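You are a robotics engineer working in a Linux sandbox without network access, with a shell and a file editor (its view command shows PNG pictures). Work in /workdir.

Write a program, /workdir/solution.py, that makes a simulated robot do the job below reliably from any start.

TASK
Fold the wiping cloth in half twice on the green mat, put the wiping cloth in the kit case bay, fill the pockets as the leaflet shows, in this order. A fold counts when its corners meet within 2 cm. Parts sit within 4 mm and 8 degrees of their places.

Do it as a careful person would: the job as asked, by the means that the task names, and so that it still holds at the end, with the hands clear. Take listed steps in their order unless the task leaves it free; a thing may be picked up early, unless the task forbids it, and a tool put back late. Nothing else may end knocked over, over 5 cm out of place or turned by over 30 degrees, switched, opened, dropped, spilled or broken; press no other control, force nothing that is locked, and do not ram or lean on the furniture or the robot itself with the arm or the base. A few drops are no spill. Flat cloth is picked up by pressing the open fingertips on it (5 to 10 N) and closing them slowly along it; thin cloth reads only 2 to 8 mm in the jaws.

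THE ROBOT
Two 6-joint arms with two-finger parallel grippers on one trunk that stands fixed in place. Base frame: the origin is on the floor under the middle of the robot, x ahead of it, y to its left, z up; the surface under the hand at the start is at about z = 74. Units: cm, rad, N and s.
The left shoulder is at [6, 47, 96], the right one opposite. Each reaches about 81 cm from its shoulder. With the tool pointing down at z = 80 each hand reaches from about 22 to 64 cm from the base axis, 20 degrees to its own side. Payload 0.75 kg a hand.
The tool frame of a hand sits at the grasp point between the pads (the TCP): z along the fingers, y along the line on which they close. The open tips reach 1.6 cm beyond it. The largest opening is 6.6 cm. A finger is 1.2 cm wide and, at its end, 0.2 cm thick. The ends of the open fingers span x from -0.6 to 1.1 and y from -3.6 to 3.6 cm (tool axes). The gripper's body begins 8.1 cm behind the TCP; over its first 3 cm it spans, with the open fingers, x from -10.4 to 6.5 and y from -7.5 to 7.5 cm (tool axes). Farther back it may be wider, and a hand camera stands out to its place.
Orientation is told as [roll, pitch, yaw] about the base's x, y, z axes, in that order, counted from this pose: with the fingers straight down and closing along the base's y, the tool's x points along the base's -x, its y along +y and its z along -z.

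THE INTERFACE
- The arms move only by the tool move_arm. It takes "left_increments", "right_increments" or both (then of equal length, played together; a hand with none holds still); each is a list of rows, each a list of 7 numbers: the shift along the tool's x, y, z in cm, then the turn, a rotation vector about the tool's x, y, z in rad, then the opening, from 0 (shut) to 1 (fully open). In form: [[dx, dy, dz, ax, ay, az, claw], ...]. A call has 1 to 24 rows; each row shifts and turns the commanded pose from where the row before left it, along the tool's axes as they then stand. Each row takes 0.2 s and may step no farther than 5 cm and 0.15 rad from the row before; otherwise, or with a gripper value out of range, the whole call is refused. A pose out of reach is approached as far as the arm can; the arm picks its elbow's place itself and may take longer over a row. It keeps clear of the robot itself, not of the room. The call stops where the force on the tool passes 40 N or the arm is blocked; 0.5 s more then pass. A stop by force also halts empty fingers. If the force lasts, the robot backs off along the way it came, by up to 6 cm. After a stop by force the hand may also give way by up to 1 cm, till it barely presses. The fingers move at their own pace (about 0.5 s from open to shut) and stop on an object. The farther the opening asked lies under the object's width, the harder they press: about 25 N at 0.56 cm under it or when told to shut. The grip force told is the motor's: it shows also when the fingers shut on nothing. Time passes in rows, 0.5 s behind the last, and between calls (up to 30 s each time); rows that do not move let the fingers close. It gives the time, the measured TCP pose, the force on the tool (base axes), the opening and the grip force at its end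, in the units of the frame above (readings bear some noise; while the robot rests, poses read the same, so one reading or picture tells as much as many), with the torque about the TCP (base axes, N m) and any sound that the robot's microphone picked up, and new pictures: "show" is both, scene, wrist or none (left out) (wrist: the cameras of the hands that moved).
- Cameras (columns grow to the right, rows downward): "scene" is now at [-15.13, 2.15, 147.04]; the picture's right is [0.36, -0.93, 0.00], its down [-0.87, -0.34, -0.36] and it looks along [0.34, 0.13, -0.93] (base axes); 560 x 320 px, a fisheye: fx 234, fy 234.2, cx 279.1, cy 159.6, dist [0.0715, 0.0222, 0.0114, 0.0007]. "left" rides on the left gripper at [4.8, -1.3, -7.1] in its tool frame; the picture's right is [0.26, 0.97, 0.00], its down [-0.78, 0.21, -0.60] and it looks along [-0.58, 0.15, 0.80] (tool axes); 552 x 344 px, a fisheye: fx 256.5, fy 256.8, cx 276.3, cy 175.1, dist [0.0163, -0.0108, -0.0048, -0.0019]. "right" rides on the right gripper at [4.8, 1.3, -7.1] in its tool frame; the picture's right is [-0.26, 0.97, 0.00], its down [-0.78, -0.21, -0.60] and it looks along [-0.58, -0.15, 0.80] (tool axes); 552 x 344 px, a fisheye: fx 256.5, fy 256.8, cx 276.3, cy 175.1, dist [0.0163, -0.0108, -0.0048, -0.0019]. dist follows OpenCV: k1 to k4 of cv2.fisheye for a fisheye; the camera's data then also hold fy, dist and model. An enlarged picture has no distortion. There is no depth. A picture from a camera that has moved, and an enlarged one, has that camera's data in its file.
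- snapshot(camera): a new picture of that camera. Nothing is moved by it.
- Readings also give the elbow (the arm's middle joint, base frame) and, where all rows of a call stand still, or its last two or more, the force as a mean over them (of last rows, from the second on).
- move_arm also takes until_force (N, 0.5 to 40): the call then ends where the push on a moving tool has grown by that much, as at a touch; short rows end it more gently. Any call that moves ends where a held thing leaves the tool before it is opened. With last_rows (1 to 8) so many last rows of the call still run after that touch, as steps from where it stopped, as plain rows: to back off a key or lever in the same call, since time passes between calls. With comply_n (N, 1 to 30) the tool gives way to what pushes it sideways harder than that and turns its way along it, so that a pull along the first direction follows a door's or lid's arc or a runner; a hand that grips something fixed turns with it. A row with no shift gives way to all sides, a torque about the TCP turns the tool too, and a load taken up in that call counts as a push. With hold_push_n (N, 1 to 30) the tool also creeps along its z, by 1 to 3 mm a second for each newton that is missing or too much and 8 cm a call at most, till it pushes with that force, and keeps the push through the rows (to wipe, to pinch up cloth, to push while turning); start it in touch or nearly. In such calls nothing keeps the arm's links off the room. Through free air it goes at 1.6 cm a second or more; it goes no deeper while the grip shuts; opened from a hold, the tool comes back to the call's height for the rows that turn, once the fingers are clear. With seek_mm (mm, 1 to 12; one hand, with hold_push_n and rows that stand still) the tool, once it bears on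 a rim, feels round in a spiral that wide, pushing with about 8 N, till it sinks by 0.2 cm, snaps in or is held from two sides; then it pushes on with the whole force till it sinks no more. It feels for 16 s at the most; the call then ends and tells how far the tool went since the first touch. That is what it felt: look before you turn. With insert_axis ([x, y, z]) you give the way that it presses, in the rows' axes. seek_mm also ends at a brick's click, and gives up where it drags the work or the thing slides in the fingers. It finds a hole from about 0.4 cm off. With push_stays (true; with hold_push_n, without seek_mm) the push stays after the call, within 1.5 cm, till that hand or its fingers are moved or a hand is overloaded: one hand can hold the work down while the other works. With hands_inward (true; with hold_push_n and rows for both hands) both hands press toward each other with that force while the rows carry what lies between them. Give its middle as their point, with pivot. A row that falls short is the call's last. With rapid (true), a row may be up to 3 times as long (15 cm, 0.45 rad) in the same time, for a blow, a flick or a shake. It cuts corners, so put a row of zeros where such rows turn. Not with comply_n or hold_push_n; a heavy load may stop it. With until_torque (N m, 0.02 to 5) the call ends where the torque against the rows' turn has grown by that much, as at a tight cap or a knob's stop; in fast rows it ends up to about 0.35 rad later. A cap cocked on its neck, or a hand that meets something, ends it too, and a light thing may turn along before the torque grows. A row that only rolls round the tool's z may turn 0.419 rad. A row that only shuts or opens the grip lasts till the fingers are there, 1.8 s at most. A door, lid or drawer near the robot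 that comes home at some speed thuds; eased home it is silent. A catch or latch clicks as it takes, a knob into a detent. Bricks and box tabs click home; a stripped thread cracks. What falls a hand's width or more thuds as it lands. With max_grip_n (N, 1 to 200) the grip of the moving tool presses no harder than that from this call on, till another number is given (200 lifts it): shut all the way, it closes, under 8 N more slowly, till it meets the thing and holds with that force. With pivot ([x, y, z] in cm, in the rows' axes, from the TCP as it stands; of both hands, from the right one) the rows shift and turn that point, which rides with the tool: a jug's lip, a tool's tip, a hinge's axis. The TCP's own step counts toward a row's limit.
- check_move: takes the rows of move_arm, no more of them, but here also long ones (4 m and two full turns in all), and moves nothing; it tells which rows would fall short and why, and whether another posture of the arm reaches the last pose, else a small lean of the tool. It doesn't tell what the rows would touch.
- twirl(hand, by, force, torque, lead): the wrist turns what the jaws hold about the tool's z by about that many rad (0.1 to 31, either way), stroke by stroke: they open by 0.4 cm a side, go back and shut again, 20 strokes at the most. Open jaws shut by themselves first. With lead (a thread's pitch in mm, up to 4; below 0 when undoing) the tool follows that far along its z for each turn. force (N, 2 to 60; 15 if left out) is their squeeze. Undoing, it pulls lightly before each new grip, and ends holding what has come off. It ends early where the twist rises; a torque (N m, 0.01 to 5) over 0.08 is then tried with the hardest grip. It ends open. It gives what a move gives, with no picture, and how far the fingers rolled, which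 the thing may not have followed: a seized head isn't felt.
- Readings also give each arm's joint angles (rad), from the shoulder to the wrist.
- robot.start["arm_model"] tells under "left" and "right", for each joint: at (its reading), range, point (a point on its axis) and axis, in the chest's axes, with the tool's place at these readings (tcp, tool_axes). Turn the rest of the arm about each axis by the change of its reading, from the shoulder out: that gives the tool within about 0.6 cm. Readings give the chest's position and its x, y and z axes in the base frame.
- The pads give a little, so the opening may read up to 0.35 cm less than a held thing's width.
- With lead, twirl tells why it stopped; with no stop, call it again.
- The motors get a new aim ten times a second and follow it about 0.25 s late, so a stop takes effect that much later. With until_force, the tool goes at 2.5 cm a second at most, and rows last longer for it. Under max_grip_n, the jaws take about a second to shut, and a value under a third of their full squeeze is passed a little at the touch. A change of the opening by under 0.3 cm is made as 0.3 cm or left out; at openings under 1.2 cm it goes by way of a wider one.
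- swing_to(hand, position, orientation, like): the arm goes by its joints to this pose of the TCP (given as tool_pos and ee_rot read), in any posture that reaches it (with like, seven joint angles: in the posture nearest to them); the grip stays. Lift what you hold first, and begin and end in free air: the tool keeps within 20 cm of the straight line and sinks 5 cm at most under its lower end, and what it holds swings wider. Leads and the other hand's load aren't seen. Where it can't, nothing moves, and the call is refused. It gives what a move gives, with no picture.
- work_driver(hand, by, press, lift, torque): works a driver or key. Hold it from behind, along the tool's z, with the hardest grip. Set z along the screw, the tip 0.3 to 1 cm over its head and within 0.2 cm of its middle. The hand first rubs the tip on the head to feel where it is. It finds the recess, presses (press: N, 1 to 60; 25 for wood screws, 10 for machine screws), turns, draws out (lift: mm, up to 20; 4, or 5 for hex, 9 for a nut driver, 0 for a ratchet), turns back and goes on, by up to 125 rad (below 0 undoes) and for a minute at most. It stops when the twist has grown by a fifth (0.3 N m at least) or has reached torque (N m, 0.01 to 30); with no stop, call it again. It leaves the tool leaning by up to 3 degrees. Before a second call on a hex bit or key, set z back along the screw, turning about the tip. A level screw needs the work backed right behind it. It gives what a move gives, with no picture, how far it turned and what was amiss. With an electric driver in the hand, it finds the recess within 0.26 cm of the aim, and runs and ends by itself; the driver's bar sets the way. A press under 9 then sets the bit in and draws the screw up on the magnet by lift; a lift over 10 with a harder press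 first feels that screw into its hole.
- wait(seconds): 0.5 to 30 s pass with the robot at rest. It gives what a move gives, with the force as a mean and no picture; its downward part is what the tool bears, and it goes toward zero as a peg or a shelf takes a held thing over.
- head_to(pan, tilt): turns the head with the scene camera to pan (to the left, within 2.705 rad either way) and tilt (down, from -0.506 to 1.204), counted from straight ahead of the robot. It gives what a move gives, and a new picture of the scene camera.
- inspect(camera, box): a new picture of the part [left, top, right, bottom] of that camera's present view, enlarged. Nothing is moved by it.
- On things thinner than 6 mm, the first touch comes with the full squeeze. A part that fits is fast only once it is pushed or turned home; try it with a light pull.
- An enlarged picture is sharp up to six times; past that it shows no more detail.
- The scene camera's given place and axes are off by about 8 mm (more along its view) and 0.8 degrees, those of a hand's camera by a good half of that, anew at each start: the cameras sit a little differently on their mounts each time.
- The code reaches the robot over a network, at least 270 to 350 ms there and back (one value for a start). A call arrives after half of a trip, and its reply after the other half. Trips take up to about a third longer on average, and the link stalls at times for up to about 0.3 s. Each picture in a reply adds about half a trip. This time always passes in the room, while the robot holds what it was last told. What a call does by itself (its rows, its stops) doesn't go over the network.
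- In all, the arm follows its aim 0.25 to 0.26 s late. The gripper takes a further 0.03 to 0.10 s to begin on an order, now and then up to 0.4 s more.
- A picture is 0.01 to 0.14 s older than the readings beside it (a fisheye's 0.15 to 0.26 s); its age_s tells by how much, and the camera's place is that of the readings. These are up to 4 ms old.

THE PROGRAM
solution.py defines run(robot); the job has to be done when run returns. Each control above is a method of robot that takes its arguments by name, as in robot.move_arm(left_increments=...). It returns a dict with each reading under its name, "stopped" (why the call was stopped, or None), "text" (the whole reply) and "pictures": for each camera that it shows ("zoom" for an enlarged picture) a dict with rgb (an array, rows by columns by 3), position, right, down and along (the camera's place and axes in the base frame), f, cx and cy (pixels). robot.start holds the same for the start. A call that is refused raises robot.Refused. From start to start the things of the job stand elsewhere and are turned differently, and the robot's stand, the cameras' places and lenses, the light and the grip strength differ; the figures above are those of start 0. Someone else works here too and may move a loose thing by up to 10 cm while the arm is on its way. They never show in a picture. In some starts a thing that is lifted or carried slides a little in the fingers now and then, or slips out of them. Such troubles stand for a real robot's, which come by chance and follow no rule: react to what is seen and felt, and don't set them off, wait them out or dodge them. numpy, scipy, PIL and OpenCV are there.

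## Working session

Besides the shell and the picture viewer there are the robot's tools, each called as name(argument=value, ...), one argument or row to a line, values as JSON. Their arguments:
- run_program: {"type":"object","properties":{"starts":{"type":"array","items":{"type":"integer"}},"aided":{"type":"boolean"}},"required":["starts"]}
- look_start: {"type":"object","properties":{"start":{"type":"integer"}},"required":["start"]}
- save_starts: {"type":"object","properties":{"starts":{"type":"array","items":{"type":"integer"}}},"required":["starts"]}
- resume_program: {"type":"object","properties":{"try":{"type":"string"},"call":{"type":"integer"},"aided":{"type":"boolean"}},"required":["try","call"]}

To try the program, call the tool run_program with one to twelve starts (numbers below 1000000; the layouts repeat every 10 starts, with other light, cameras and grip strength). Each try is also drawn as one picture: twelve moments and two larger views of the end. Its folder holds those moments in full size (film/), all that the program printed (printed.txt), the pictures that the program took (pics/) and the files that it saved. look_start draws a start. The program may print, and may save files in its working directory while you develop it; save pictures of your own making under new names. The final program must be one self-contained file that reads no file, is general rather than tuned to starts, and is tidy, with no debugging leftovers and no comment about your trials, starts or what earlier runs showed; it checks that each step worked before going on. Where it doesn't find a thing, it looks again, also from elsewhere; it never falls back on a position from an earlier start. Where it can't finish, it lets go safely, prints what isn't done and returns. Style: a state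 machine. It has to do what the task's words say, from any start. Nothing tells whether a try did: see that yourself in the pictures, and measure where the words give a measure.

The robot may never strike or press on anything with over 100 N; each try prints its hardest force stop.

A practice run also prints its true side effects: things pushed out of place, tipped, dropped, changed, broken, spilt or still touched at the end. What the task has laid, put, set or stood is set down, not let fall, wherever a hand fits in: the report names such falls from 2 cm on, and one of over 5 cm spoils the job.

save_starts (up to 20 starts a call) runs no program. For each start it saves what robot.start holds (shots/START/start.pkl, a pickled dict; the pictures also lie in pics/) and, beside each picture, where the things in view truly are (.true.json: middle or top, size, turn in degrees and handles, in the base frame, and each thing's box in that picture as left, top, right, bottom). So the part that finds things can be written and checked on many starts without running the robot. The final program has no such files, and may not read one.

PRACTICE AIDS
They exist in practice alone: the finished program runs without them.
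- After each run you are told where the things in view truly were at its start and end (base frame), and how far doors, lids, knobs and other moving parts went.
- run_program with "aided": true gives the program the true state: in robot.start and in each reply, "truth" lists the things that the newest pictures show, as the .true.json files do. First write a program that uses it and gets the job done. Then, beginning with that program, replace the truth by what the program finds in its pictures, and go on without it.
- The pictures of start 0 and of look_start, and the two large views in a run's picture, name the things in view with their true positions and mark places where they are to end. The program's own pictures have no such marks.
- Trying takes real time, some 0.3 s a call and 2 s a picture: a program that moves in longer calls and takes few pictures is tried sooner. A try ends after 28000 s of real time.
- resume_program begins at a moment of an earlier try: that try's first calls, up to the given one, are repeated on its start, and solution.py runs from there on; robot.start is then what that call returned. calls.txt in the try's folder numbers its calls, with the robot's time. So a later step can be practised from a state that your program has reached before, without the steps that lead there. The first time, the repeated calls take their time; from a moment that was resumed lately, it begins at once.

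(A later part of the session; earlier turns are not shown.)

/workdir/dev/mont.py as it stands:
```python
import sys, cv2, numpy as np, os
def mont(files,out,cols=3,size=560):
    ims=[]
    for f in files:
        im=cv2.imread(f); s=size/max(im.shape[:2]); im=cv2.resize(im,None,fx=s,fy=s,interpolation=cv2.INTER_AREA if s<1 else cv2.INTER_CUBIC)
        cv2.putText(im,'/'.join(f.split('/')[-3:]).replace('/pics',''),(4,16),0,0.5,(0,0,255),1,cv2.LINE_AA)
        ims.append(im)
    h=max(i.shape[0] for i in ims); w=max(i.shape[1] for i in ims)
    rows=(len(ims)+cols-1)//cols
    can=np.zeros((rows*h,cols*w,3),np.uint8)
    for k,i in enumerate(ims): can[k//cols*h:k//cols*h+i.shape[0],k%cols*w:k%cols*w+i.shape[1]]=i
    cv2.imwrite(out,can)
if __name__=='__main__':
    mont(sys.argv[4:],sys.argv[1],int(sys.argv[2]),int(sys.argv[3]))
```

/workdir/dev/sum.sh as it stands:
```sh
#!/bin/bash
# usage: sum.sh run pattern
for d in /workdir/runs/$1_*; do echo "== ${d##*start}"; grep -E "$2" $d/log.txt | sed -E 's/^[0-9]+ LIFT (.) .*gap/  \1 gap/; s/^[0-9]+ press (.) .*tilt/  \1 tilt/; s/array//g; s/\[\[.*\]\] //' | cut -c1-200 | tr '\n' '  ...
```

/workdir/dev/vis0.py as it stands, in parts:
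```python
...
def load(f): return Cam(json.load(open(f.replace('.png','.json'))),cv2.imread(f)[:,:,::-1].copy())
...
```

run_program(
  starts=[101,113,124,135,146,157,162,178],
  aided=true,
)

```text
start 101: the program ran to its end; ended at 146 s after 74 calls; force stops 0; side effects: none; picture: runs/011_start101/film.png
truly, at the start (base frame, cm): wiping cloth middle [48.6, -0.1, 74.1], its own corners [[30.6, 15.3, 74.1], [33.2, -16.9, 74.1], [65.5, -14.9, 74.1], [62.9, 17.3, 74.1]], 100% lying open; green mat top [48.5, 0.0, 74.0], turned -90.0 degrees; kit case bay top [41.4, -34.6, 74.4], turned -110.0 degrees; kit case middle [46.9, -36.6, 76.0], turned -110.0 degrees; air duster can middle [58.2, 45.7, 78.8], turned 67.0 degrees; swab tube middle [27.6, 26.1, 78.2], turned 11.0 degrees; solvent bottle middle [38.5, 38.1, 78.2], turned -166.0 degrees; grease stick middle [49.1, 36.4, 77.7], turned -159.0 degrees; wipes box middle [48.0, 29.0, 76.9], turned 17.0 degrees; ferrule cleaner middle [68.4, 27.1, 78.0], turned -70.0 degrees; eye loupe middle [55.3, 38.1, 76.5], turned -148.0 degrees; dust cap pot middle [63.0, 27.1, 76.5], turned -57.0 degrees
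truly, at the end (base frame, cm): wiping cloth middle [35.7, -4.3, 75.5], its own corners [[47.3, 4.0, 74.5], [39.1, 0.8, 74.1], [41.1, -10.2, 74.1], [46.6, -3.8, 74.1]], 30% lying open; green mat top [48.5, 0.0, 74.0], turned -90.0 degrees; kit case bay top [41.4, -34.6, 74.4], turned -110.0 degrees; kit case middle [46.9, -36.6, 76.0], turned -110.0 degrees; air duster can middle [58.2, 45.7, 78.8], turned 67.0 degrees; swab tube middle [27.6, 26.1, 78.2], turned 11.0 degrees; solvent bottle middle [38.5, 38.1, 78.2], turned -166.0 degrees; grease stick middle [49.1, 36.4, 77.7], turned -159.0 degrees; wipes box middle [48.0, 29.0, 76.9], turned 17.0 degrees; ferrule cleaner middle [68.4, 27.1, 78.0], turned -70.0 degrees; eye loupe middle [55.3, 38.1, 76.5], turned -148.0 degrees; dust cap pot middle [63.0, 27.1, 76.5], turned -57.0 degrees; black coax plug middle [42.7, -56.6, 74.7], turned 86.0 degrees; black coax jumper middle [34.1, -59.0, 74.3]; yellow coax plug middle [50.3, -56.6, 74.7], turned -93.0 degrees; black coax plug middle [42.7, -61.4, 74.7], turned 85.0 degrees

start 113: the program ran to its end; ended at 105 s after 61 calls; force stops 1, the hardest at 40 N; side effects: kit cloth is still touched; picture: runs/011_start113/film.png
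truly, at the start (base frame, cm): wiping cloth middle [39.8, 6.1, 74.1], its own corners [[24.3, 23.9, 74.1], [22.4, -8.4, 74.1], [54.5, -10.9, 74.1], [56.5, 21.3, 74.1]], 100% lying open; green mat top [43.5, 5.0, 74.0], turned -90.0 degrees; kit case bay top [40.2, -36.2, 74.4], turned -89.0 degrees; kit case middle [46.1, -36.2, 76.0], turned -89.0 degrees; air duster can middle [51.9, 37.9, 78.8], turned -20.0 degrees; swab tube middle [30.0, 34.2, 78.2], turned 108.0 degrees; solvent bottle middle [65.4, 30.3, 78.2], turned 106.0 degrees; grease stick middle [59.5, 32.1, 77.7], turned -95.0 degrees; wipes box middle [35.9, 50.6, 76.9], turned -119.0 degrees; ferrule cleaner middle [23.8, 36.1, 78.0], turned 35.0 degrees; eye loupe middle [42.4, 40.3, 76.5], turned 45.0 degrees; dust cap pot middle [68.0, 43.3, 76.5], turned 7.0 degrees
truly, at the end (base frame, cm): wiping cloth middle [40.0, -4.2, 75.2], its own corners [[54.7, 6.5, 74.1], [23.6, -1.7, 74.2], [27.2, -11.4, 74.1], [55.8, -8.4, 74.1]], 41% lying open; green mat top [43.5, 5.0, 74.0], turned -90.0 degrees; kit case bay top [40.2, -36.2, 74.4], turned -89.0 degrees; kit case middle [46.1, -36.2, 76.0], turned -89.0 degrees; air duster can middle [51.9, 37.9, 78.8], turned -20.0 degrees; swab tube middle [30.0, 34.2, 78.2], turned 108.0 degrees; solvent bottle middle [65.4, 30.3, 78.2], turned 106.0 degrees; grease stick middle [59.5, 32.1, 77.7], turned -95.0 degrees; wipes box middle [35.9, 50.6, 76.9], turned -119.0 degrees; ferrule cleaner middle [23.8, 36.1, 78.0], turned 35.0 degrees; eye loupe middle [42.4, 40.3, 76.5], turned 45.0 degrees; dust cap pot middle [68.0, 43.3, 76.5], turned 7.0 degrees; leaflet middle [75.2, -14.9, 87.3], turned -94.0 degrees

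start 124: the program ran to its end; ended at 134 s after 73 calls; force stops 0; side effects: none; picture: runs/011_start124/film.png
truly, at the start (base frame, cm): wiping cloth middle [47.5, 5.6, 74.1], its own corners [[28.6, 19.7, 74.1], [33.4, -12.2, 74.1], [65.4, -8.0, 74.4], [60.6, 23.9, 74.1]], 100% lying open; green mat top [43.5, 5.0, 74.0], turned -90.0 degrees; kit case bay top [45.4, -33.8, 74.4], turned 98.0 degrees; kit case middle [39.5, -34.6, 76.0], turned 98.0 degrees; air duster can middle [30.9, 41.7, 78.8], turned 116.0 degrees; swab tube middle [68.8, 23.4, 78.2], turned -51.0 degrees; solvent bottle middle [59.4, 37.6, 78.2], turned 132.0 degrees; grease stick middle [23.5, 36.2, 77.7], turned 58.0 degrees; wipes box middle [29.0, 33.7, 76.9], turned -107.0 degrees; ferrule cleaner middle [35.6, 28.7, 78.0], turned -95.0 degrees; eye loupe middle [44.8, 30.7, 76.5], turned 34.0 degrees; dust cap pot middle [52.9, 41.4, 76.5], turned 78.0 degrees
truly, at the end (base frame, cm): wiping cloth middle [34.2, 0.7, 74.8], its own corners [[46.9, 3.5, 74.1], [34.9, 14.2, 74.7], [37.3, -10.8, 75.4], [44.7, -10.8, 74.1]], 44% lying open; green mat top [43.5, 5.0, 74.0], turned -90.0 degrees; kit case bay top [45.4, -33.8, 74.4], turned 98.0 degrees; kit case middle [39.5, -34.6, 76.0], turned 98.0 degrees; air duster can middle [30.9, 41.7, 78.8], turned 116.0 degrees; swab tube middle [68.8, 23.4, 78.2], turned -51.0 degrees; solvent bottle middle [59.4, 37.6, 78.2], turned 132.0 degrees; grease stick middle [23.5, 36.2, 77.7], turned 58.0 degrees; wipes box middle [29.0, 33.7, 76.9], turned -107.0 degrees; ferrule cleaner middle [35.6, 28.7, 78.0], turned -95.0 degrees; eye loupe middle [44.8, 30.7, 76.5], turned 34.0 degrees; dust cap pot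 middle [52.9, 41.4, 76.5], turned 78.0 degrees; black coax plug middle [37.7, -51.6, 74.7], turned 86.0 degrees; yellow coax plug middle [45.3, -51.6, 74.7], turned -93.0 degrees; black coax jumper middle [29.1, -54.0, 74.3]; black coax plug middle [37.7, -56.4, 74.7], turned 85.0 degrees

start 135: the program ran to its end; ended at 50 s after 32 calls; force stops 0; side effects: kit cloth is still touched; picture: runs/011_start135/film.png
truly, at the start (base frame, cm): wiping cloth middle [51.0, 3.8, 74.1], its own corners [[34.1, 20.3, 74.1], [34.7, -12.0, 74.1], [67.0, -12.1, 74.1], [66.5, 20.2, 74.1]], 100% lying open; green mat top [48.5, 0.0, 74.0], turned -90.0 degrees; kit case bay top [45.5, -30.7, 74.4], turned -175.0 degrees; kit case middle [46.0, -36.6, 76.0], turned -175.0 degrees; air duster can middle [63.5, 35.5, 78.8], turned 47.0 degrees; swab tube middle [46.2, 27.2, 78.2], turned -122.0 degrees; solvent bottle middle [68.9, 28.1, 78.2], turned 156.0 degrees; grease stick middle [70.5, 36.6, 77.7], turned -84.0 degrees; wipes box middle [50.7, 36.4, 76.9], turned 174.0 degrees; ferrule cleaner middle [32.8, 40.3, 78.0], turned -67.0 degrees; eye loupe middle [73.7, 21.3, 76.5], turned -116.0 degrees; dust cap pot middle [35.2, 29.7, 76.5], turned 148.0 degrees
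truly, at the end (base frame, cm): wiping cloth middle [51.0, 4.1, 74.2], its own corners [[35.0, 20.9, 74.1], [34.9, -11.6, 74.1], [66.7, -11.6, 74.1], [65.5, 20.7, 74.1]], 100% lying open; green mat top [48.5, 0.0, 74.0], turned -90.0 degrees; kit case bay top [45.5, -30.7, 74.4], turned -175.0 degrees; kit case middle [46.0, -36.6, 76.0], turned -175.0 degrees; air duster can middle [63.5, 35.5, 78.8], turned 47.0 degrees; swab tube middle [46.2, 27.2, 78.2], turned -122.0 degrees; solvent bottle middle [68.9, 28.1, 78.2], turned 156.0 degrees; grease stick middle [70.5, 36.6, 77.7], turned -84.0 degrees; wipes box middle [50.7, 36.4, 76.9], turned 174.0 degrees; ferrule cleaner middle [32.8, 40.3, 78.0], turned -67.0 degrees; eye loupe middle [73.7, 21.3, 76.5], turned -116.0 degrees; dust cap pot middle [35.2, 29.7, 76.5], turned 148.0 degrees; leaflet middle [80.3, -11.3, 87.3], turned -92.0 degrees

start 146: the program ran to its end; ended at 139 s after 75 calls; force stops 0; side effects: none; picture: runs/011_start146/film.png
truly, at the start (base frame, cm): wiping cloth middle [43.2, 8.7, 74.1], its own corners [[24.7, 23.4, 74.1], [28.5, -8.7, 74.1], [60.6, -5.4, 74.1], [56.8, 26.6, 74.1]], 100% lying open; green mat top [43.5, 5.0, 74.0], turned -90.0 degrees; kit case bay top [38.0, -32.7, 74.4], turned -91.0 degrees; kit case middle [43.9, -32.8, 76.0], turned -91.0 degrees; air duster can middle [29.5, 54.3, 78.8], turned -9.0 degrees; swab tube middle [46.1, 38.1, 78.2], turned -157.0 degrees; solvent bottle middle [63.3, 42.7, 78.2], turned -18.0 degrees; grease stick middle [50.5, 29.3, 77.7], turned -138.0 degrees; wipes box middle [54.1, 36.0, 76.9], turned -44.0 degrees; ferrule cleaner middle [27.6, 43.0, 78.0], turned -79.0 degrees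; eye loupe middle [36.3, 33.0, 76.5], turned 168.0 degrees; dust cap pot middle [27.9, 32.9, 76.5], turned 120.0 degrees
truly, at the end (base frame, cm): wiping cloth middle [34.6, -1.3, 74.9], its own corners [[46.8, 4.7, 74.1], [31.5, 12.2, 74.3], [39.5, -10.3, 74.1], [45.1, -7.7, 74.1]], 36% lying open; green mat top [43.5, 5.0, 74.0], turned -90.0 degrees; kit case bay top [38.3, -33.7, 74.4], turned -90.0 degrees; kit case middle [44.2, -33.7, 76.0], turned -90.0 degrees; air duster can middle [29.5, 54.3, 78.8], turned -9.0 degrees; swab tube middle [46.1, 38.1, 78.2], turned -157.0 degrees; solvent bottle middle [63.3, 42.7, 78.2], turned -18.0 degrees; grease stick middle [50.5, 29.3, 77.7], turned -138.0 degrees; wipes box middle [54.1, 36.0, 76.9], turned -44.0 degrees; ferrule cleaner middle [27.6, 43.0, 78.0], turned -79.0 degrees; eye loupe middle [36.3, 33.0, 76.5], turned 168.0 degrees; dust cap pot middle [27.9, 32.9, 76.5], turned 120.0 degrees; black coax plug middle [37.7, -51.6, 74.7], turned 86.0 degrees; yellow coax plug middle [45.3, -51.6, 74.7], turned -93.0 degrees; black coax jumper middle [29.1, -54.0, 74.3]; black coax plug middle [37.7, -56.4, 74.7], turned 85.0 degrees

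start 157: the program ran to its end; ended at 105 s after 61 calls; force stops 1, the hardest at 42 N; side effects: kit cloth is still touched; picture: runs/011_start157/film.png
truly, at the start (base frame, cm): wiping cloth middle [43.6, 4.9, 74.1], its own corners [[25.6, 20.3, 74.1], [28.3, -11.9, 74.1], [60.5, -9.9, 74.1], [57.9, 22.3, 74.1]], 100% lying open; green mat top [43.5, 5.0, 74.0], turned -90.0 degrees; kit case bay top [32.6, -28.9, 74.4], turned -83.0 degrees; kit case middle [38.4, -28.1, 76.0], turned -83.0 degrees; air duster can middle [67.7, 31.7, 78.8], turned 178.0 degrees; swab tube middle [55.0, 39.2, 78.2], turned 94.0 degrees; solvent bottle middle [62.0, 41.6, 78.2], turned -97.0 degrees; grease stick middle [45.6, 43.5, 77.7], turned -135.0 degrees; wipes box middle [23.9, 32.2, 76.9], turned 119.0 degrees; ferrule cleaner middle [22.7, 38.9, 78.0], turned 66.0 degrees; eye loupe middle [36.2, 40.8, 76.5], turned 111.0 degrees; dust cap pot middle [40.4, 29.4, 76.5], turned 153.0 degrees
truly, at the end (base frame, cm): wiping cloth middle [38.1, -6.0, 75.9], its own corners [[50.9, 0.1, 74.1], [21.7, -2.6, 74.1], [25.1, -11.2, 74.1], [50.6, -8.8, 74.2]], 34% lying open; green mat top [43.5, 5.0, 74.0], turned -90.0 degrees; kit case bay top [32.6, -28.8, 74.4], turned -83.0 degrees; kit case middle [38.5, -28.1, 76.0], turned -83.0 degrees; air duster can middle [67.7, 31.7, 78.8], turned 178.0 degrees; swab tube middle [55.0, 39.2, 78.2], turned 94.0 degrees; solvent bottle middle [62.0, 41.6, 78.2], turned -97.0 degrees; grease stick middle [45.6, 43.5, 77.7], turned -135.0 degrees; wipes box middle [23.9, 32.2, 76.9], turned 119.0 degrees; ferrule cleaner middle [22.7, 38.9, 78.0], turned 66.0 degrees; eye loupe middle [36.2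, 40.8, 76.5], turned 111.0 degrees; dust cap pot middle [40.4, 29.4, 76.5], turned 153.0 degrees; leaflet middle [71.1, -24.4, 87.3], turned -90.0 degrees; black coax plug middle [37.7, -51.6, 74.7], turned 86.0 degrees

start 162: the program ran to its end; ended at 111 s after 62 calls; force stops 2, the hardest at 44 N; side effects: kit cloth is still touched; picture: runs/011_start162/film.png
truly, at the start (base frame, cm): wiping cloth middle [46.5, 2.5, 74.1], its own corners [[28.0, 17.2, 74.1], [31.8, -14.9, 74.1], [63.9, -11.7, 74.1], [60.1, 20.4, 74.1]], 100% lying open; green mat top [48.5, 0.0, 74.0], turned -90.0 degrees; kit case bay top [45.9, -32.8, 74.4], turned -87.0 degrees; kit case middle [51.8, -32.4, 76.0], turned -87.0 degrees; air duster can middle [33.8, 42.9, 78.8], turned 108.0 degrees; swab tube middle [44.9, 26.8, 78.2], turned 20.0 degrees; solvent bottle middle [50.8, 31.5, 78.2], turned 27.0 degrees; grease stick middle [67.7, 42.3, 77.7], turned 81.0 degrees; wipes box middle [47.7, 41.3, 76.9], turned -134.0 degrees; ferrule cleaner middle [68.7, 27.5, 78.0], turned 110.0 degrees; eye loupe middle [54.2, 44.1, 76.5], turned -32.0 degrees; dust cap pot middle [31.2, 31.9, 76.5], turned -146.0 degrees; leaflet middle [81.1, -18.3, 87.3], turned -93.0 degrees
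truly, at the end (base frame, cm): wiping cloth middle [43.6, -6.8, 75.6], its own corners [[55.3, -2.0, 74.1], [27.7, -4.4, 74.2], [28.5, -7.5, 74.4], [59.8, -5.3, 74.2]], 37% lying open; green mat top [48.5, 0.0, 74.0], turned -90.0 degrees; kit case bay top [45.9, -32.8, 74.4], turned -87.0 degrees; kit case middle [51.8, -32.4, 76.0], turned -87.0 degrees; air duster can middle [33.8, 42.9, 78.8], turned 108.0 degrees; swab tube middle [44.9, 26.8, 78.2], turned 20.0 degrees; solvent bottle middle [50.8, 31.5, 78.2], turned 27.0 degrees; grease stick middle [67.7, 42.3, 77.7], turned 81.0 degrees; wipes box middle [47.7, 41.3, 76.9], turned -134.0 degrees; ferrule cleaner middle [68.7, 27.5, 78.0], turned 110.0 degrees; dust cap pot middle [31.2, 31.9, 76.5], turned -146.0 degrees; leaflet middle [81.1, -18.3, 87.3], turned -93.0 degrees

start 178: the program ran to its end; ended at 47 s after 32 calls; force stops 0; side effects: kit cloth is still touched; picture: runs/011_start178/film.png
truly, at the start (base frame, cm): wiping cloth middle [48.6, -0.1, 74.1], its own corners [[30.6, 15.3, 74.1], [33.2, -16.9, 74.1], [65.5, -14.9, 74.1], [62.9, 17.3, 74.1]], 100% lying open; green mat top [48.5, 0.0, 74.0], turned -90.0 degrees; kit case bay top [41.8, -32.9, 74.4], turned -96.0 degrees; kit case middle [47.6, -33.5, 76.0], turned -96.0 degrees; air duster can middle [44.8, 29.6, 78.8], turned 157.0 degrees; swab tube middle [57.2, 37.9, 78.2], turned 38.0 degrees; solvent bottle middle [71.9, 23.8, 78.2], turned -29.0 degrees; grease stick middle [65.0, 27.0, 77.7], turned -102.0 degrees; wipes box middle [45.1, 46.9, 76.9], turned 16.0 degrees; ferrule cleaner middle [29.2, 33.0, 78.0], turned -178.0 degrees; eye loupe middle [36.5, 38.9, 76.5], turned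 -155.0 degrees; dust cap pot middle [30.0, 27.2, 76.5], turned 41.0 degrees
truly, at the end (base frame, cm): wiping cloth middle [48.3, 0.7, 74.5], its own corners [[32.7, 16.3, 74.1], [33.5, -16.0, 74.1], [64.9, -13.4, 74.1], [60.1, 18.6, 74.1]], 94% lying open; green mat top [48.5, 0.0, 74.0], turned -90.0 degrees; kit case bay top [41.8, -32.9, 74.4], turned -96.0 degrees; kit case middle [47.6, -33.5, 76.0], turned -96.0 degrees; air duster can middle [44.8, 29.6, 78.8], turned 157.0 degrees; swab tube middle [57.2, 37.9, 78.2], turned 38.0 degrees; solvent bottle middle [71.9, 23.8, 78.2], turned -29.0 degrees; grease stick middle [65.0, 27.0, 77.7], turned -102.0 degrees; wipes box middle [45.1, 46.9, 76.9], turned 16.0 degrees; ferrule cleaner middle [29.2, 33.0, 78.0], turned -178.0 degrees; eye loupe middle [36.5, 38.9, 76.5], turned -155.0 degrees; dust cap pot middle [30.0, 27.2, 76.5], turned 41.0 degrees; leaflet middle [80.4, -30.6, 87.3], turned -90.0 degrees
```

```bash
cd /workdir && dev/sum.sh 011 "VAR|## .*(fold|bay)|!!|LIFT|moved|edges" | cut -c1-420; python3 dev/mont.py view/m.png 6 320 $(for s in 101 113 124 146; do ls runs/011_start$s/pics/*zoom.png | tail -n +3 | head -4;  ls runs/011_start$s/pics/*left.png | tail -n +8 | head -1;  ls runs/011_start$s/pics/*right.png | tail -n +8 | head -1; done)
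```

```text
== 101
VAR 5 0    !! 29 move_arm stopped in row 6 (right hand): the held thing left the tool; the commanded pose is now the measured one []    moved [np.float64(0.87), np.float64(0.61)]   l gap 0.19 32.9   r gap 0.19 33.3    !! 36 move_arm None ['left hand out of reach, approached as far as the arm can: row 20 (row 20: the arm is stretched; short by 1.9 cm and 0.087 rad)']    !! 38 move_arm None ['left hand out of reach, ap
== 113
VAR 4.3 1    moved [np.float64(1.94), np.float64(1.91)]   l gap 0.28 2.8   r gap 0.17 28.3    !! 35 move_arm None ['left hand out of reach, approached as far as the arm can: row 21 (row 21: the arm is stretched; short by 0.7 cm and 0.035 rad)']    !! 37 move_arm None ['right hand out of reach, approached as far as the arm can: row 5 (row 5: joint 6 at its end (1 is at the shoulder); short by 1.2 cm and 0.017 rad)']  
== 124
VAR 5.5 1    moved [np.float64(2.66), np.float64(2.51)]   l gap 0.21 32.5   r gap 0.26 3.6    !! 37 move_arm None ['right hand out of reach, approached as far as the arm can: row 2 (row 2: joint 6 at its end (1 is at the shoulder); short by 1.3 cm and 0.017 rad)']    !! 40 move_arm None ['right hand out of reach, approached as far as the arm can: row 1 (row 1: joint 6 at its end (1 is at the shoulder); short by 0.8 c
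== 135
VAR 3.4 1    moved [np.float64(1.36), np.float64(1.36)]    !! 32 move_arm stopped in row 5 (right hand): the held thing left the tool; the commanded pose is now the measured one []   l gap 0.13 23.1   r gap 0.0 18.6 
== 146
VAR 5 0    moved [np.float64(0.61), np.float64(0.82)]   l gap 0.7 22.5   r gap 0.21 33.4    !! 35 move_arm None ['left hand out of reach, approached as far as the arm can: row 22 (row 22: the arm is stretched; short by 0.6 cm and 0.017 rad)']    !! 37 move_arm None ['right hand out of reach, approached as far as the arm can: row 5 (row 5: joint 6 at its end (1 is at the shoulder); short by 1.4 cm and 0.017 rad)']    
== 157
VAR 4.3 1    moved [np.float64(1.81), np.float64(1.91)]   l gap 0.19 16.5   r gap 0.23 15.5    !! 35 move_arm None ['left hand out of reach, approached as far as the arm can: row 21 (row 21: the arm is stretched; short by 1.0 cm and 0.052 rad)']    !! 37 move_arm None ['right hand out of reach, approached as far as the arm can: row 1 (row 1: joint 6 at its end (1 is at the shoulder); short by 1.4 cm and 0.017 rad)'] 
== 162
VAR 5.5 1    moved [np.float64(2.57), np.float64(2.39)]   l gap 0.28 3.6   r gap 0.23 21.1    !! 35 move_arm None ['left hand out of reach, approached as far as the arm can: row 22 (row 22: the arm is stretched; short by 1.7 cm and 0.087 rad)']    !! 37 move_arm None ['right hand out of reach, approached as far as the arm can: row 3 (row 3: joint 6 at its end (1 is at the shoulder); short by 1.2 cm and 0.017 rad)']  
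== 178
VAR 3.4 1    moved [np.float64(1.82), np.float64(1.64)]    !! 32 move_arm stopped in row 5 (right hand): the held thing left the tool; the commanded pose is now the measured one []   l gap 0.19 16.3   r gap 0.0 23.6 
```

View /workdir/view/m.png

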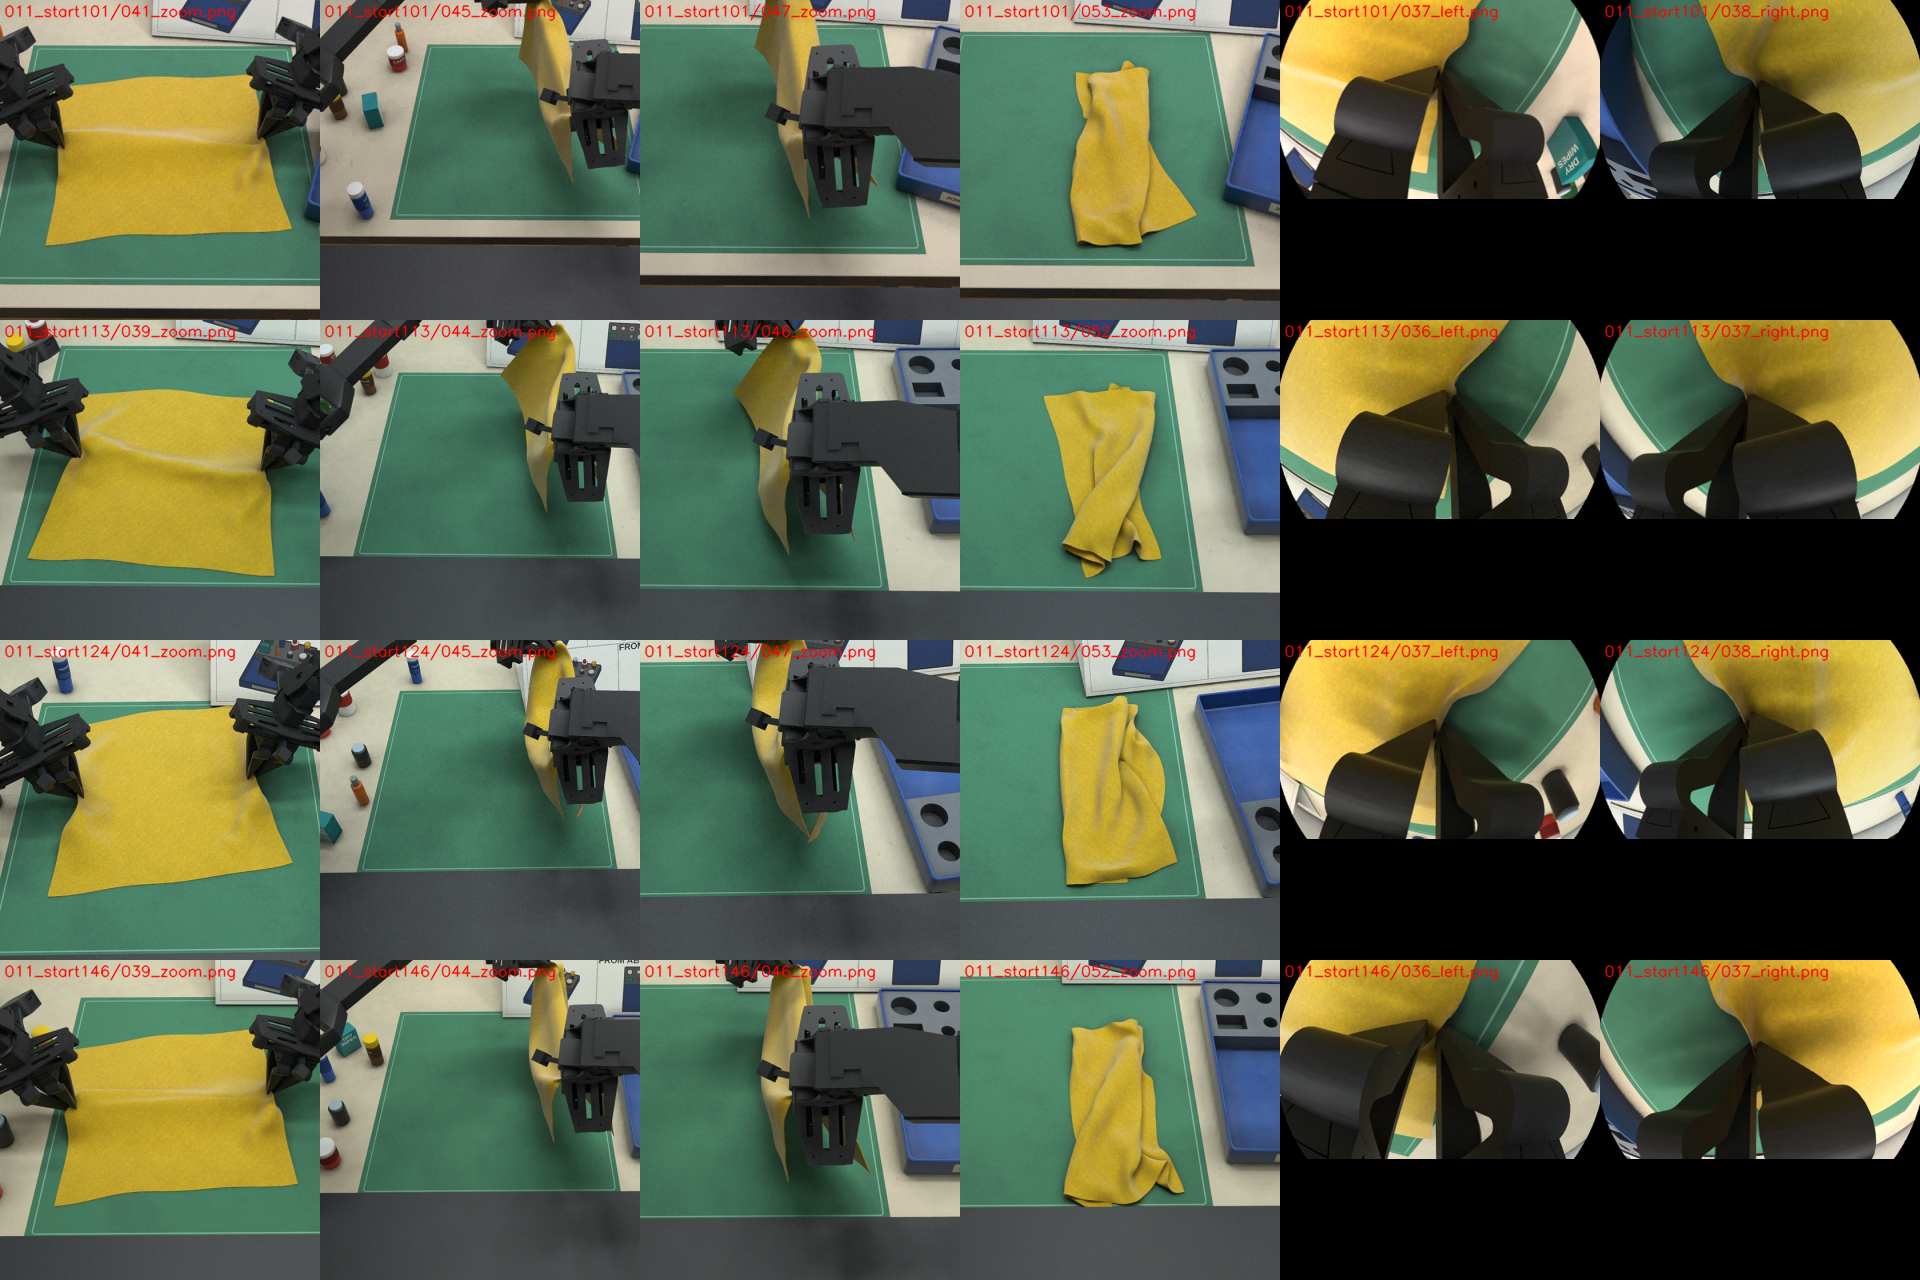

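```bash
cd /workdir && python3 -c "
import pickle,numpy as np
s=pickle.load(open('shots/0/start.pkl','rb'))
m=s['arm_model']
for k in ('left','right'):
    print(k, {a:b for a,b in m[k].items() if a!='joints'} if isinstance(m[k],dict) else '')
    for j in (m[k]['joints'] if isinstance(m[k],dict) and 'joints' in m[k] else []): print(j)
" | cut -c1-900; grep -h "## .*hang1" runs/011_*/log.txt
```

```text
left {'at': [0.51313, 0.11764, 0.0, 1.63171, -0.00087, 1.40447, 0.51138], 'range': [[-3.05433, 3.05433], [-1.81514, 1.22173], [0.0, 0.0], [0.03491, 3.10669], [-3.05433, 3.05433], [-1.8326, 2.19911], [-3.05433, 3.05433]], 'point': [[6.0, 47.0, -4.8], [6.0, 47.0, 0.0], [6.0, 47.0, 0.0], [14.22, 42.37, 29.09], [31.37, 32.71, 25.54], [39.94, 27.88, 23.76], [39.84, 27.95, 13.29]], 'axis': [[0.0, 0.0, -1.0], [0.4908, 0.8713, 0.0], [0.0, 0.0, 0.0], [0.4908, 0.8713, 0.0], [-0.8574, 0.483, 0.1777], [0.491, 0.8712, 0.0008], [0.0102, -0.0067, 0.9999]], 'slides': [False, False, False, False, False, False, False], 'tcp': [39.75, 28.01, 3.79], 'tool_axes': [[-1.0, 0.001, 0.0094], [0.001, 1.0, 0.0067], [-0.0094, 0.0067, -0.9999]]}
right {'at': [0.94824, 0.49009, 0.0, 1.04493, -0.00157, 1.62106, 0.94579], 'range': [[-3.05433, 3.05433], [-1.81514, 1.22173], [0.0, 0.0], [0.03491, 3.10669], [-3.05433, 3.05433], [-1.8326, 2.19911], [-3.05433, 3.05433]], 'point': [[6.0, -47.0, -4.81], [6.0, -47.0, 0.0], [6.0, -47.0, 0.0], [17.3, -31.26, 23.67], [28.96, -15.02, 24.38], [34.78, -6.91, 24.74], [34.71, -7.04, 14.26]], 'axis': [[0.0, 0.0, 1.0], [-0.8123, 0.5832, 0.0], [0.0, 0.0, 0.0], [-0.8123, 0.5832, 0.0], [0.5828, 0.8118, 0.0357], [-0.8123, 0.5832, -0.0016], [-0.0071, -0.0127, -0.9999]], 'slides': [False, False, False, False, False, False, False], 'tcp': [34.65, -7.16, 4.76], 'tool_axes': [[-1.0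, -0.0015, 0.0064], [-0.0015, 0.9999, -0.0127], [-0.0063, -0.0127, -0.9999]]}
## 37 hang1 [[57.7, 0.5, 82.0], [26.9, -8.2, 84.8], [31.8, -17.0, 85.2], [60.8, -6.0, 86.2]] 0.23 98.6 [ 8.3 10.1 31.  31.4 32.1 34. ]
## 36 hang1 [[55.2, 3.2, 83.7], [24.6, -4.9, 84.0], [26.8, -14.1, 84.5], [57.7, -7.5, 85.6]] 0.31 98.0 [ 9.5 11.2 31.6 31.7 33.2 33.3]
## 36 hang1 [[55.7, -4.5, 83.9], [24.3, -7.4, 86.8], [25.4, -9.4, 84.5], [54.7, -6.4, 85.5]] 0.29 99.0 [ 2.7  3.2 29.5 30.4 30.7 31.7]
## 36 hang1 [[55.7, -3.8, 82.6], [23.8, -5.2, 86.6], [26.2, -14.9, 84.6], [56.7, -6.7, 84.1]] 0.28 98.6 [ 3.4 10.2 31.6 31.6 32.2 33. ]
## 36 hang1 [[54.1, 0.0, 82.2], [23.1, -5.4, 85.8], [24.7, -10.4, 86.1], [54.8, -6.7, 85.2]] 0.26 99.3 [ 5.3  7.4 30.3 31.4 31.7 31.7]
## 36 hang1 [[58.4, 0.0, 83.0], [27.1, -6.2, 85.6], [29.4, -8.8, 84.5], [59.9, -3.4, 88.0]] 0.28 99.2 [ 3.6  6.2 30.3 31.2 32.  33. ]
```

```bash
cd /workdir && for s in 730 734 816; do sed -n 17,34p runs/010_start$s/log.txt | cut -c1-200; echo; done; python3 dev/mont.py view/m.png 3 560 runs/010_start730/pics/0{66,70}_zoom.png runs/010_start734/pics/066_zoom.png
```

```text
## 44 fold1 [[59.8, -1.8, 74.1], [27.5, 1.6, 74.1], [26.4, 0.8, 74.2], [58.3, -2.4, 74.2]] 0.54 76.0 [ 1.4  1.6 31.1 32.1 32.5 33.5]
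VAR2 5.5 9
49 press l [44.53 12.96 75.95] tilt [ -1.4 -19.9] F [-2.7  3.6 10.6] Tx -0.36 gap 5.49 0.0
49 press r [43.49  2.47 76.04] tilt [ 2.5 20.3] F [-3.8 -5.3  9.8] Tx 0.19 gap 5.53 0.2
   off [array([ 0.26, -0.43, -0.15]), array([ 0.43,  0.82, -0.06])]
50 shut l [44.72 12.5  75.92] tilt [ -0.8 -20.3] F [-0.3  0.1 11.3] Tx -0.08 gap 0.34 11.1
50 shut r [43.7   3.   76.02] tilt [ 3.1 21.2] F [ 1.   1.2 10.8] Tx 0.02 gap 0.97 29.4
51 LIFT l [43.15 13.31 78.88] tilt [ -4.2 -18.5] F [ 4.  -9.6 -4. ] Tx 0.16 gap 0.34 10.7
51 LIFT r [41.76  1.4  78.01] tilt [-0.  17.8] F [ 5.2 12.8 -2.9] Tx -0.08 gap 0.93 28.2
## 52 lifted2 [[56.2, -0.8, 74.1], [28.7, 1.8, 74.1], [27.7, 1.3, 74.2], [54.3, -1.5, 74.1]] 0.45 78.8 [ 1.1  2.  25.8 26.7 27.6 28.6]
54 hang l [51.16  9.37 95.39] tilt [  1.8 -20.3] F [-4.3  0.2  0.6] Tx -0.11 gap 0.34 11.2
54 hang r [51.02 -2.54 95.99] tilt [ 7.  23.6] F [-6.3 -2.2 -0.9] Tx 0.10 gap 0.93 28.3
## 55 hang2 [[51.2, 5.6, 74.1], [49.4, 5.6, 74.8], [50.3, -4.3, 79.6], [52.4, -4.4, 81.2]] 0.11 95.5 [ 1.9  2.6 11.  11.4 12.2 12.3]
57 laid l [33.38  9.24 76.64] tilt [  0.4 -19.5] F [ 3.8 -7.2  0.7] Tx -0.12 gap 0.34 10.8
57 laid r [33.36 -2.71 76.26] tilt [ 0.6 19.3] F [ 3.4 10.1  0.2] Tx 0.04 gap 0.95 28.9
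## 58 laid2 [[51.8, 6.8, 74.1], [49.5, 5.4, 74.2], [44.0, -3.0, 74.9], [46.2, -3.9, 74.1]] 0.29 77.6 [ 2.5  2.7  9.9 10.1 12.1 12.6]
## 63 fold2 [[49.4, 8.0, 74.1], [47.6, 7.3, 74.1], [42.1, -2.4, 74.3], [44.2, -3.0, 74.1]] 0.32 77.3 [ 1.9  2.2 10.8 11.2 12.2 12.7]
VAR3 1 5

## 43 fold1 [[58.4, 0.6, 74.1], [26.3, 0.5, 74.1], [23.6, -0.3, 74.1], [55.5, -4.2, 74.1]] 0.58 76.0 [ 2.8  5.6 29.6 32.1 32.1 34.8]
VAR2 5.5 9
48 press l [41.71 12.63 75.94] tilt [ -0.9 -20. ] F [-2.9  4.   9.7] Tx -0.18 gap 5.47 0.6
48 press r [41.58  1.83 75.81] tilt [ 1.9 20.6] F [-3.6 -5.7  9.5] Tx 0.36 gap 5.53 0.3
   off [array([ 0.08, -0.4 , -0.16]), array([ 0.66,  0.57, -0.29])]
49 shut l [41.76 12.16 75.93] tilt [ -0.6 -20.5] F [-3.5  3.1 11.1] Tx 0.12 gap 0.35 9.5
49 shut r [41.56  2.41 75.77] tilt [ 2.4 21.2] F [ 1.3  0.1 11.9] Tx 0.23 gap 0.88 28.9
50 LIFT l [40.55 13.07 78.81] tilt [ -3.2 -18.5] F [ 0.4 -8.3 -2. ] Tx 0.18 gap 0.23 6.8
50 LIFT r [39.87  0.95 77.93] tilt [-0.8 17.8] F [ 3.5 11.5 -3.3] Tx -0.13 gap 0.86 29.5
## 51 lifted2 [[56.0, 2.1, 74.1], [28.1, -0.2, 74.1], [25.4, -1.0, 74.1], [52.0, -4.0, 74.1]] 0.49 78.5 [ 2.8  7.3 24.2 26.8 28.  30.8]
53 hang l [50.64  6.1  95.22] tilt [  1.5 -20.8] F [-8.2  4.1 -2.2] Tx 0.09 gap 0.23 6.6
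53 hang r [50.43 -5.74 95.78] tilt [ 1.4 21.6] F [2.  4.9 0.7] Tx 0.09 gap 0.85 28.9
## 54 hang2 [[50.1, 11.0, 74.1], [49.8, 8.3, 74.1], [50.5, -8.4, 79.6], [51.8, -9.5, 81.2]] 0.14 96.0 [ 2.3  2.7 17.6 19.3 20.2 21.8]
56 laid l [32.23  5.77 76.39] tilt [  0.1 -19.2] F [ 3.4 -9.3 -0.5] Tx -0.07 gap 0.25 7.3
56 laid r [32.28 -6.25 76.32] tilt [-0.  18.7] F [ 3.4  9.1 -2.9] Tx 0.10 gap 0.85 29.2
## 57 laid2 [[49.1, 15.6, 74.1], [43.1, 8.5, 76.5], [45.3, -9.6, 74.2], [45.2, -10.9, 74.1]] 0.35 77.3 [ 1.3  9.6 18.4 19.7 25.5 26.8]
## 62 fold2 [[47.7, 14.7, 74.1], [41.0, 7.7, 75.9], [41.2, -10.9, 74.3], [39.6, -12.4, 74.1]] 0.39 77.2 [ 2.2  9.9 18.7 20.2 26.4 28.3]
VAR3 1 5

## 44 fold1 [[57.7, -1.9, 74.1], [25.4, 0.0, 74.1], [24.2, -0.4, 74.1], [56.4, -2.5, 74.2]] 0.55 75.6 [ 1.3  1.4 31.1 32.3 32.4 33.5]
VAR2 5.5 5
49 press l [41.86 12.32 75.85] tilt [ -0.9 -19.8] F [-1.2  2.1  7.9] Tx -0.27 gap 5.47 0.5
49 press r [41.2   1.33 76.19] tilt [ 1.6 20.2] F [-1.5 -2.   8.4] Tx 0.16 gap 5.44 0.7
   off [array([ 0.23, -0.37, -0.25]), array([0.3 , 0.43, 0.09])]
50 shut l [41.96 12.04 75.83] tilt [ -0.6 -20.3] F [-0.4  0.8  7.7] Tx 0.04 gap 0.4 6.5
50 shut r [41.25  1.57 76.25] tilt [ 1.8 20.5] F [-1.   1.   7.3] Tx -0.09 gap 0.22 33.4
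51 LIFT l [40.96 12.42 79.2 ] tilt [ -2.5 -18.6] F [ 4.2 -8.3 -4.2] Tx 0.14 gap 0.4 6.2
51 LIFT r [40.09  0.71 78.68] tilt [ 0.1 18.9] F [ 5.9 11.4 -2.3] Tx -0.07 gap 0.22 33.2
## 52 lifted2 [[56.2, 1.8, 74.1], [27.1, 0.2, 74.1], [25.9, 0.0, 74.2], [52.6, -0.7, 74.1]] 0.46 79.2 [ 1.2  4.4 25.5 26.7 29.1 30.4]
54 hang l [50.94  6.   95.36] tilt [  1.9 -20.8] F [-8.5  4.2 -2.3] Tx 0.10 gap 0.4 6.8
54 hang r [50.64 -5.87 95.82] tilt [ 1.5 21.4] F [-6.6 -3.  -2.3] Tx -0.11 gap 0.22 32.6
## 55 hang2 [[50.9, 1.6, 74.1], [48.3, 1.2, 75.3], [49.7, -7.2, 79.3], [53.0, -5.7, 80.5]] 0.12 95.4 [ 2.9  3.8  9.4  9.8  9.9 10.3]
57 laid l [32.26  5.94 76.42] tilt [ -0.1 -19.2] F [ 4.3 -9.4  0.2] Tx -0.06 gap 0.4 7.8
57 laid r [32.52 -5.82 76.39] tilt [ 0.2 19.2] F [ 2.7  8.2 -1.6] Tx 0.07 gap 0.22 32.9
## 58 laid2 [[51.1, 3.2, 74.1], [41.0, 4.2, 74.1], [44.1, -7.1, 74.1], [46.2, -5.0, 74.1]] 0.31 76.8 [ 3.   9.6 10.1 10.6 11.7 12.5]
## 63 fold2 [[49.1, 3.6, 74.1], [38.8, 4.5, 74.1], [41.9, -6.9, 74.1], [44.2, -5.1, 74.1]] 0.31 77.4 [ 2.9 10.  10.3 11.  11.8 12.7]
VAR3 2 5
```

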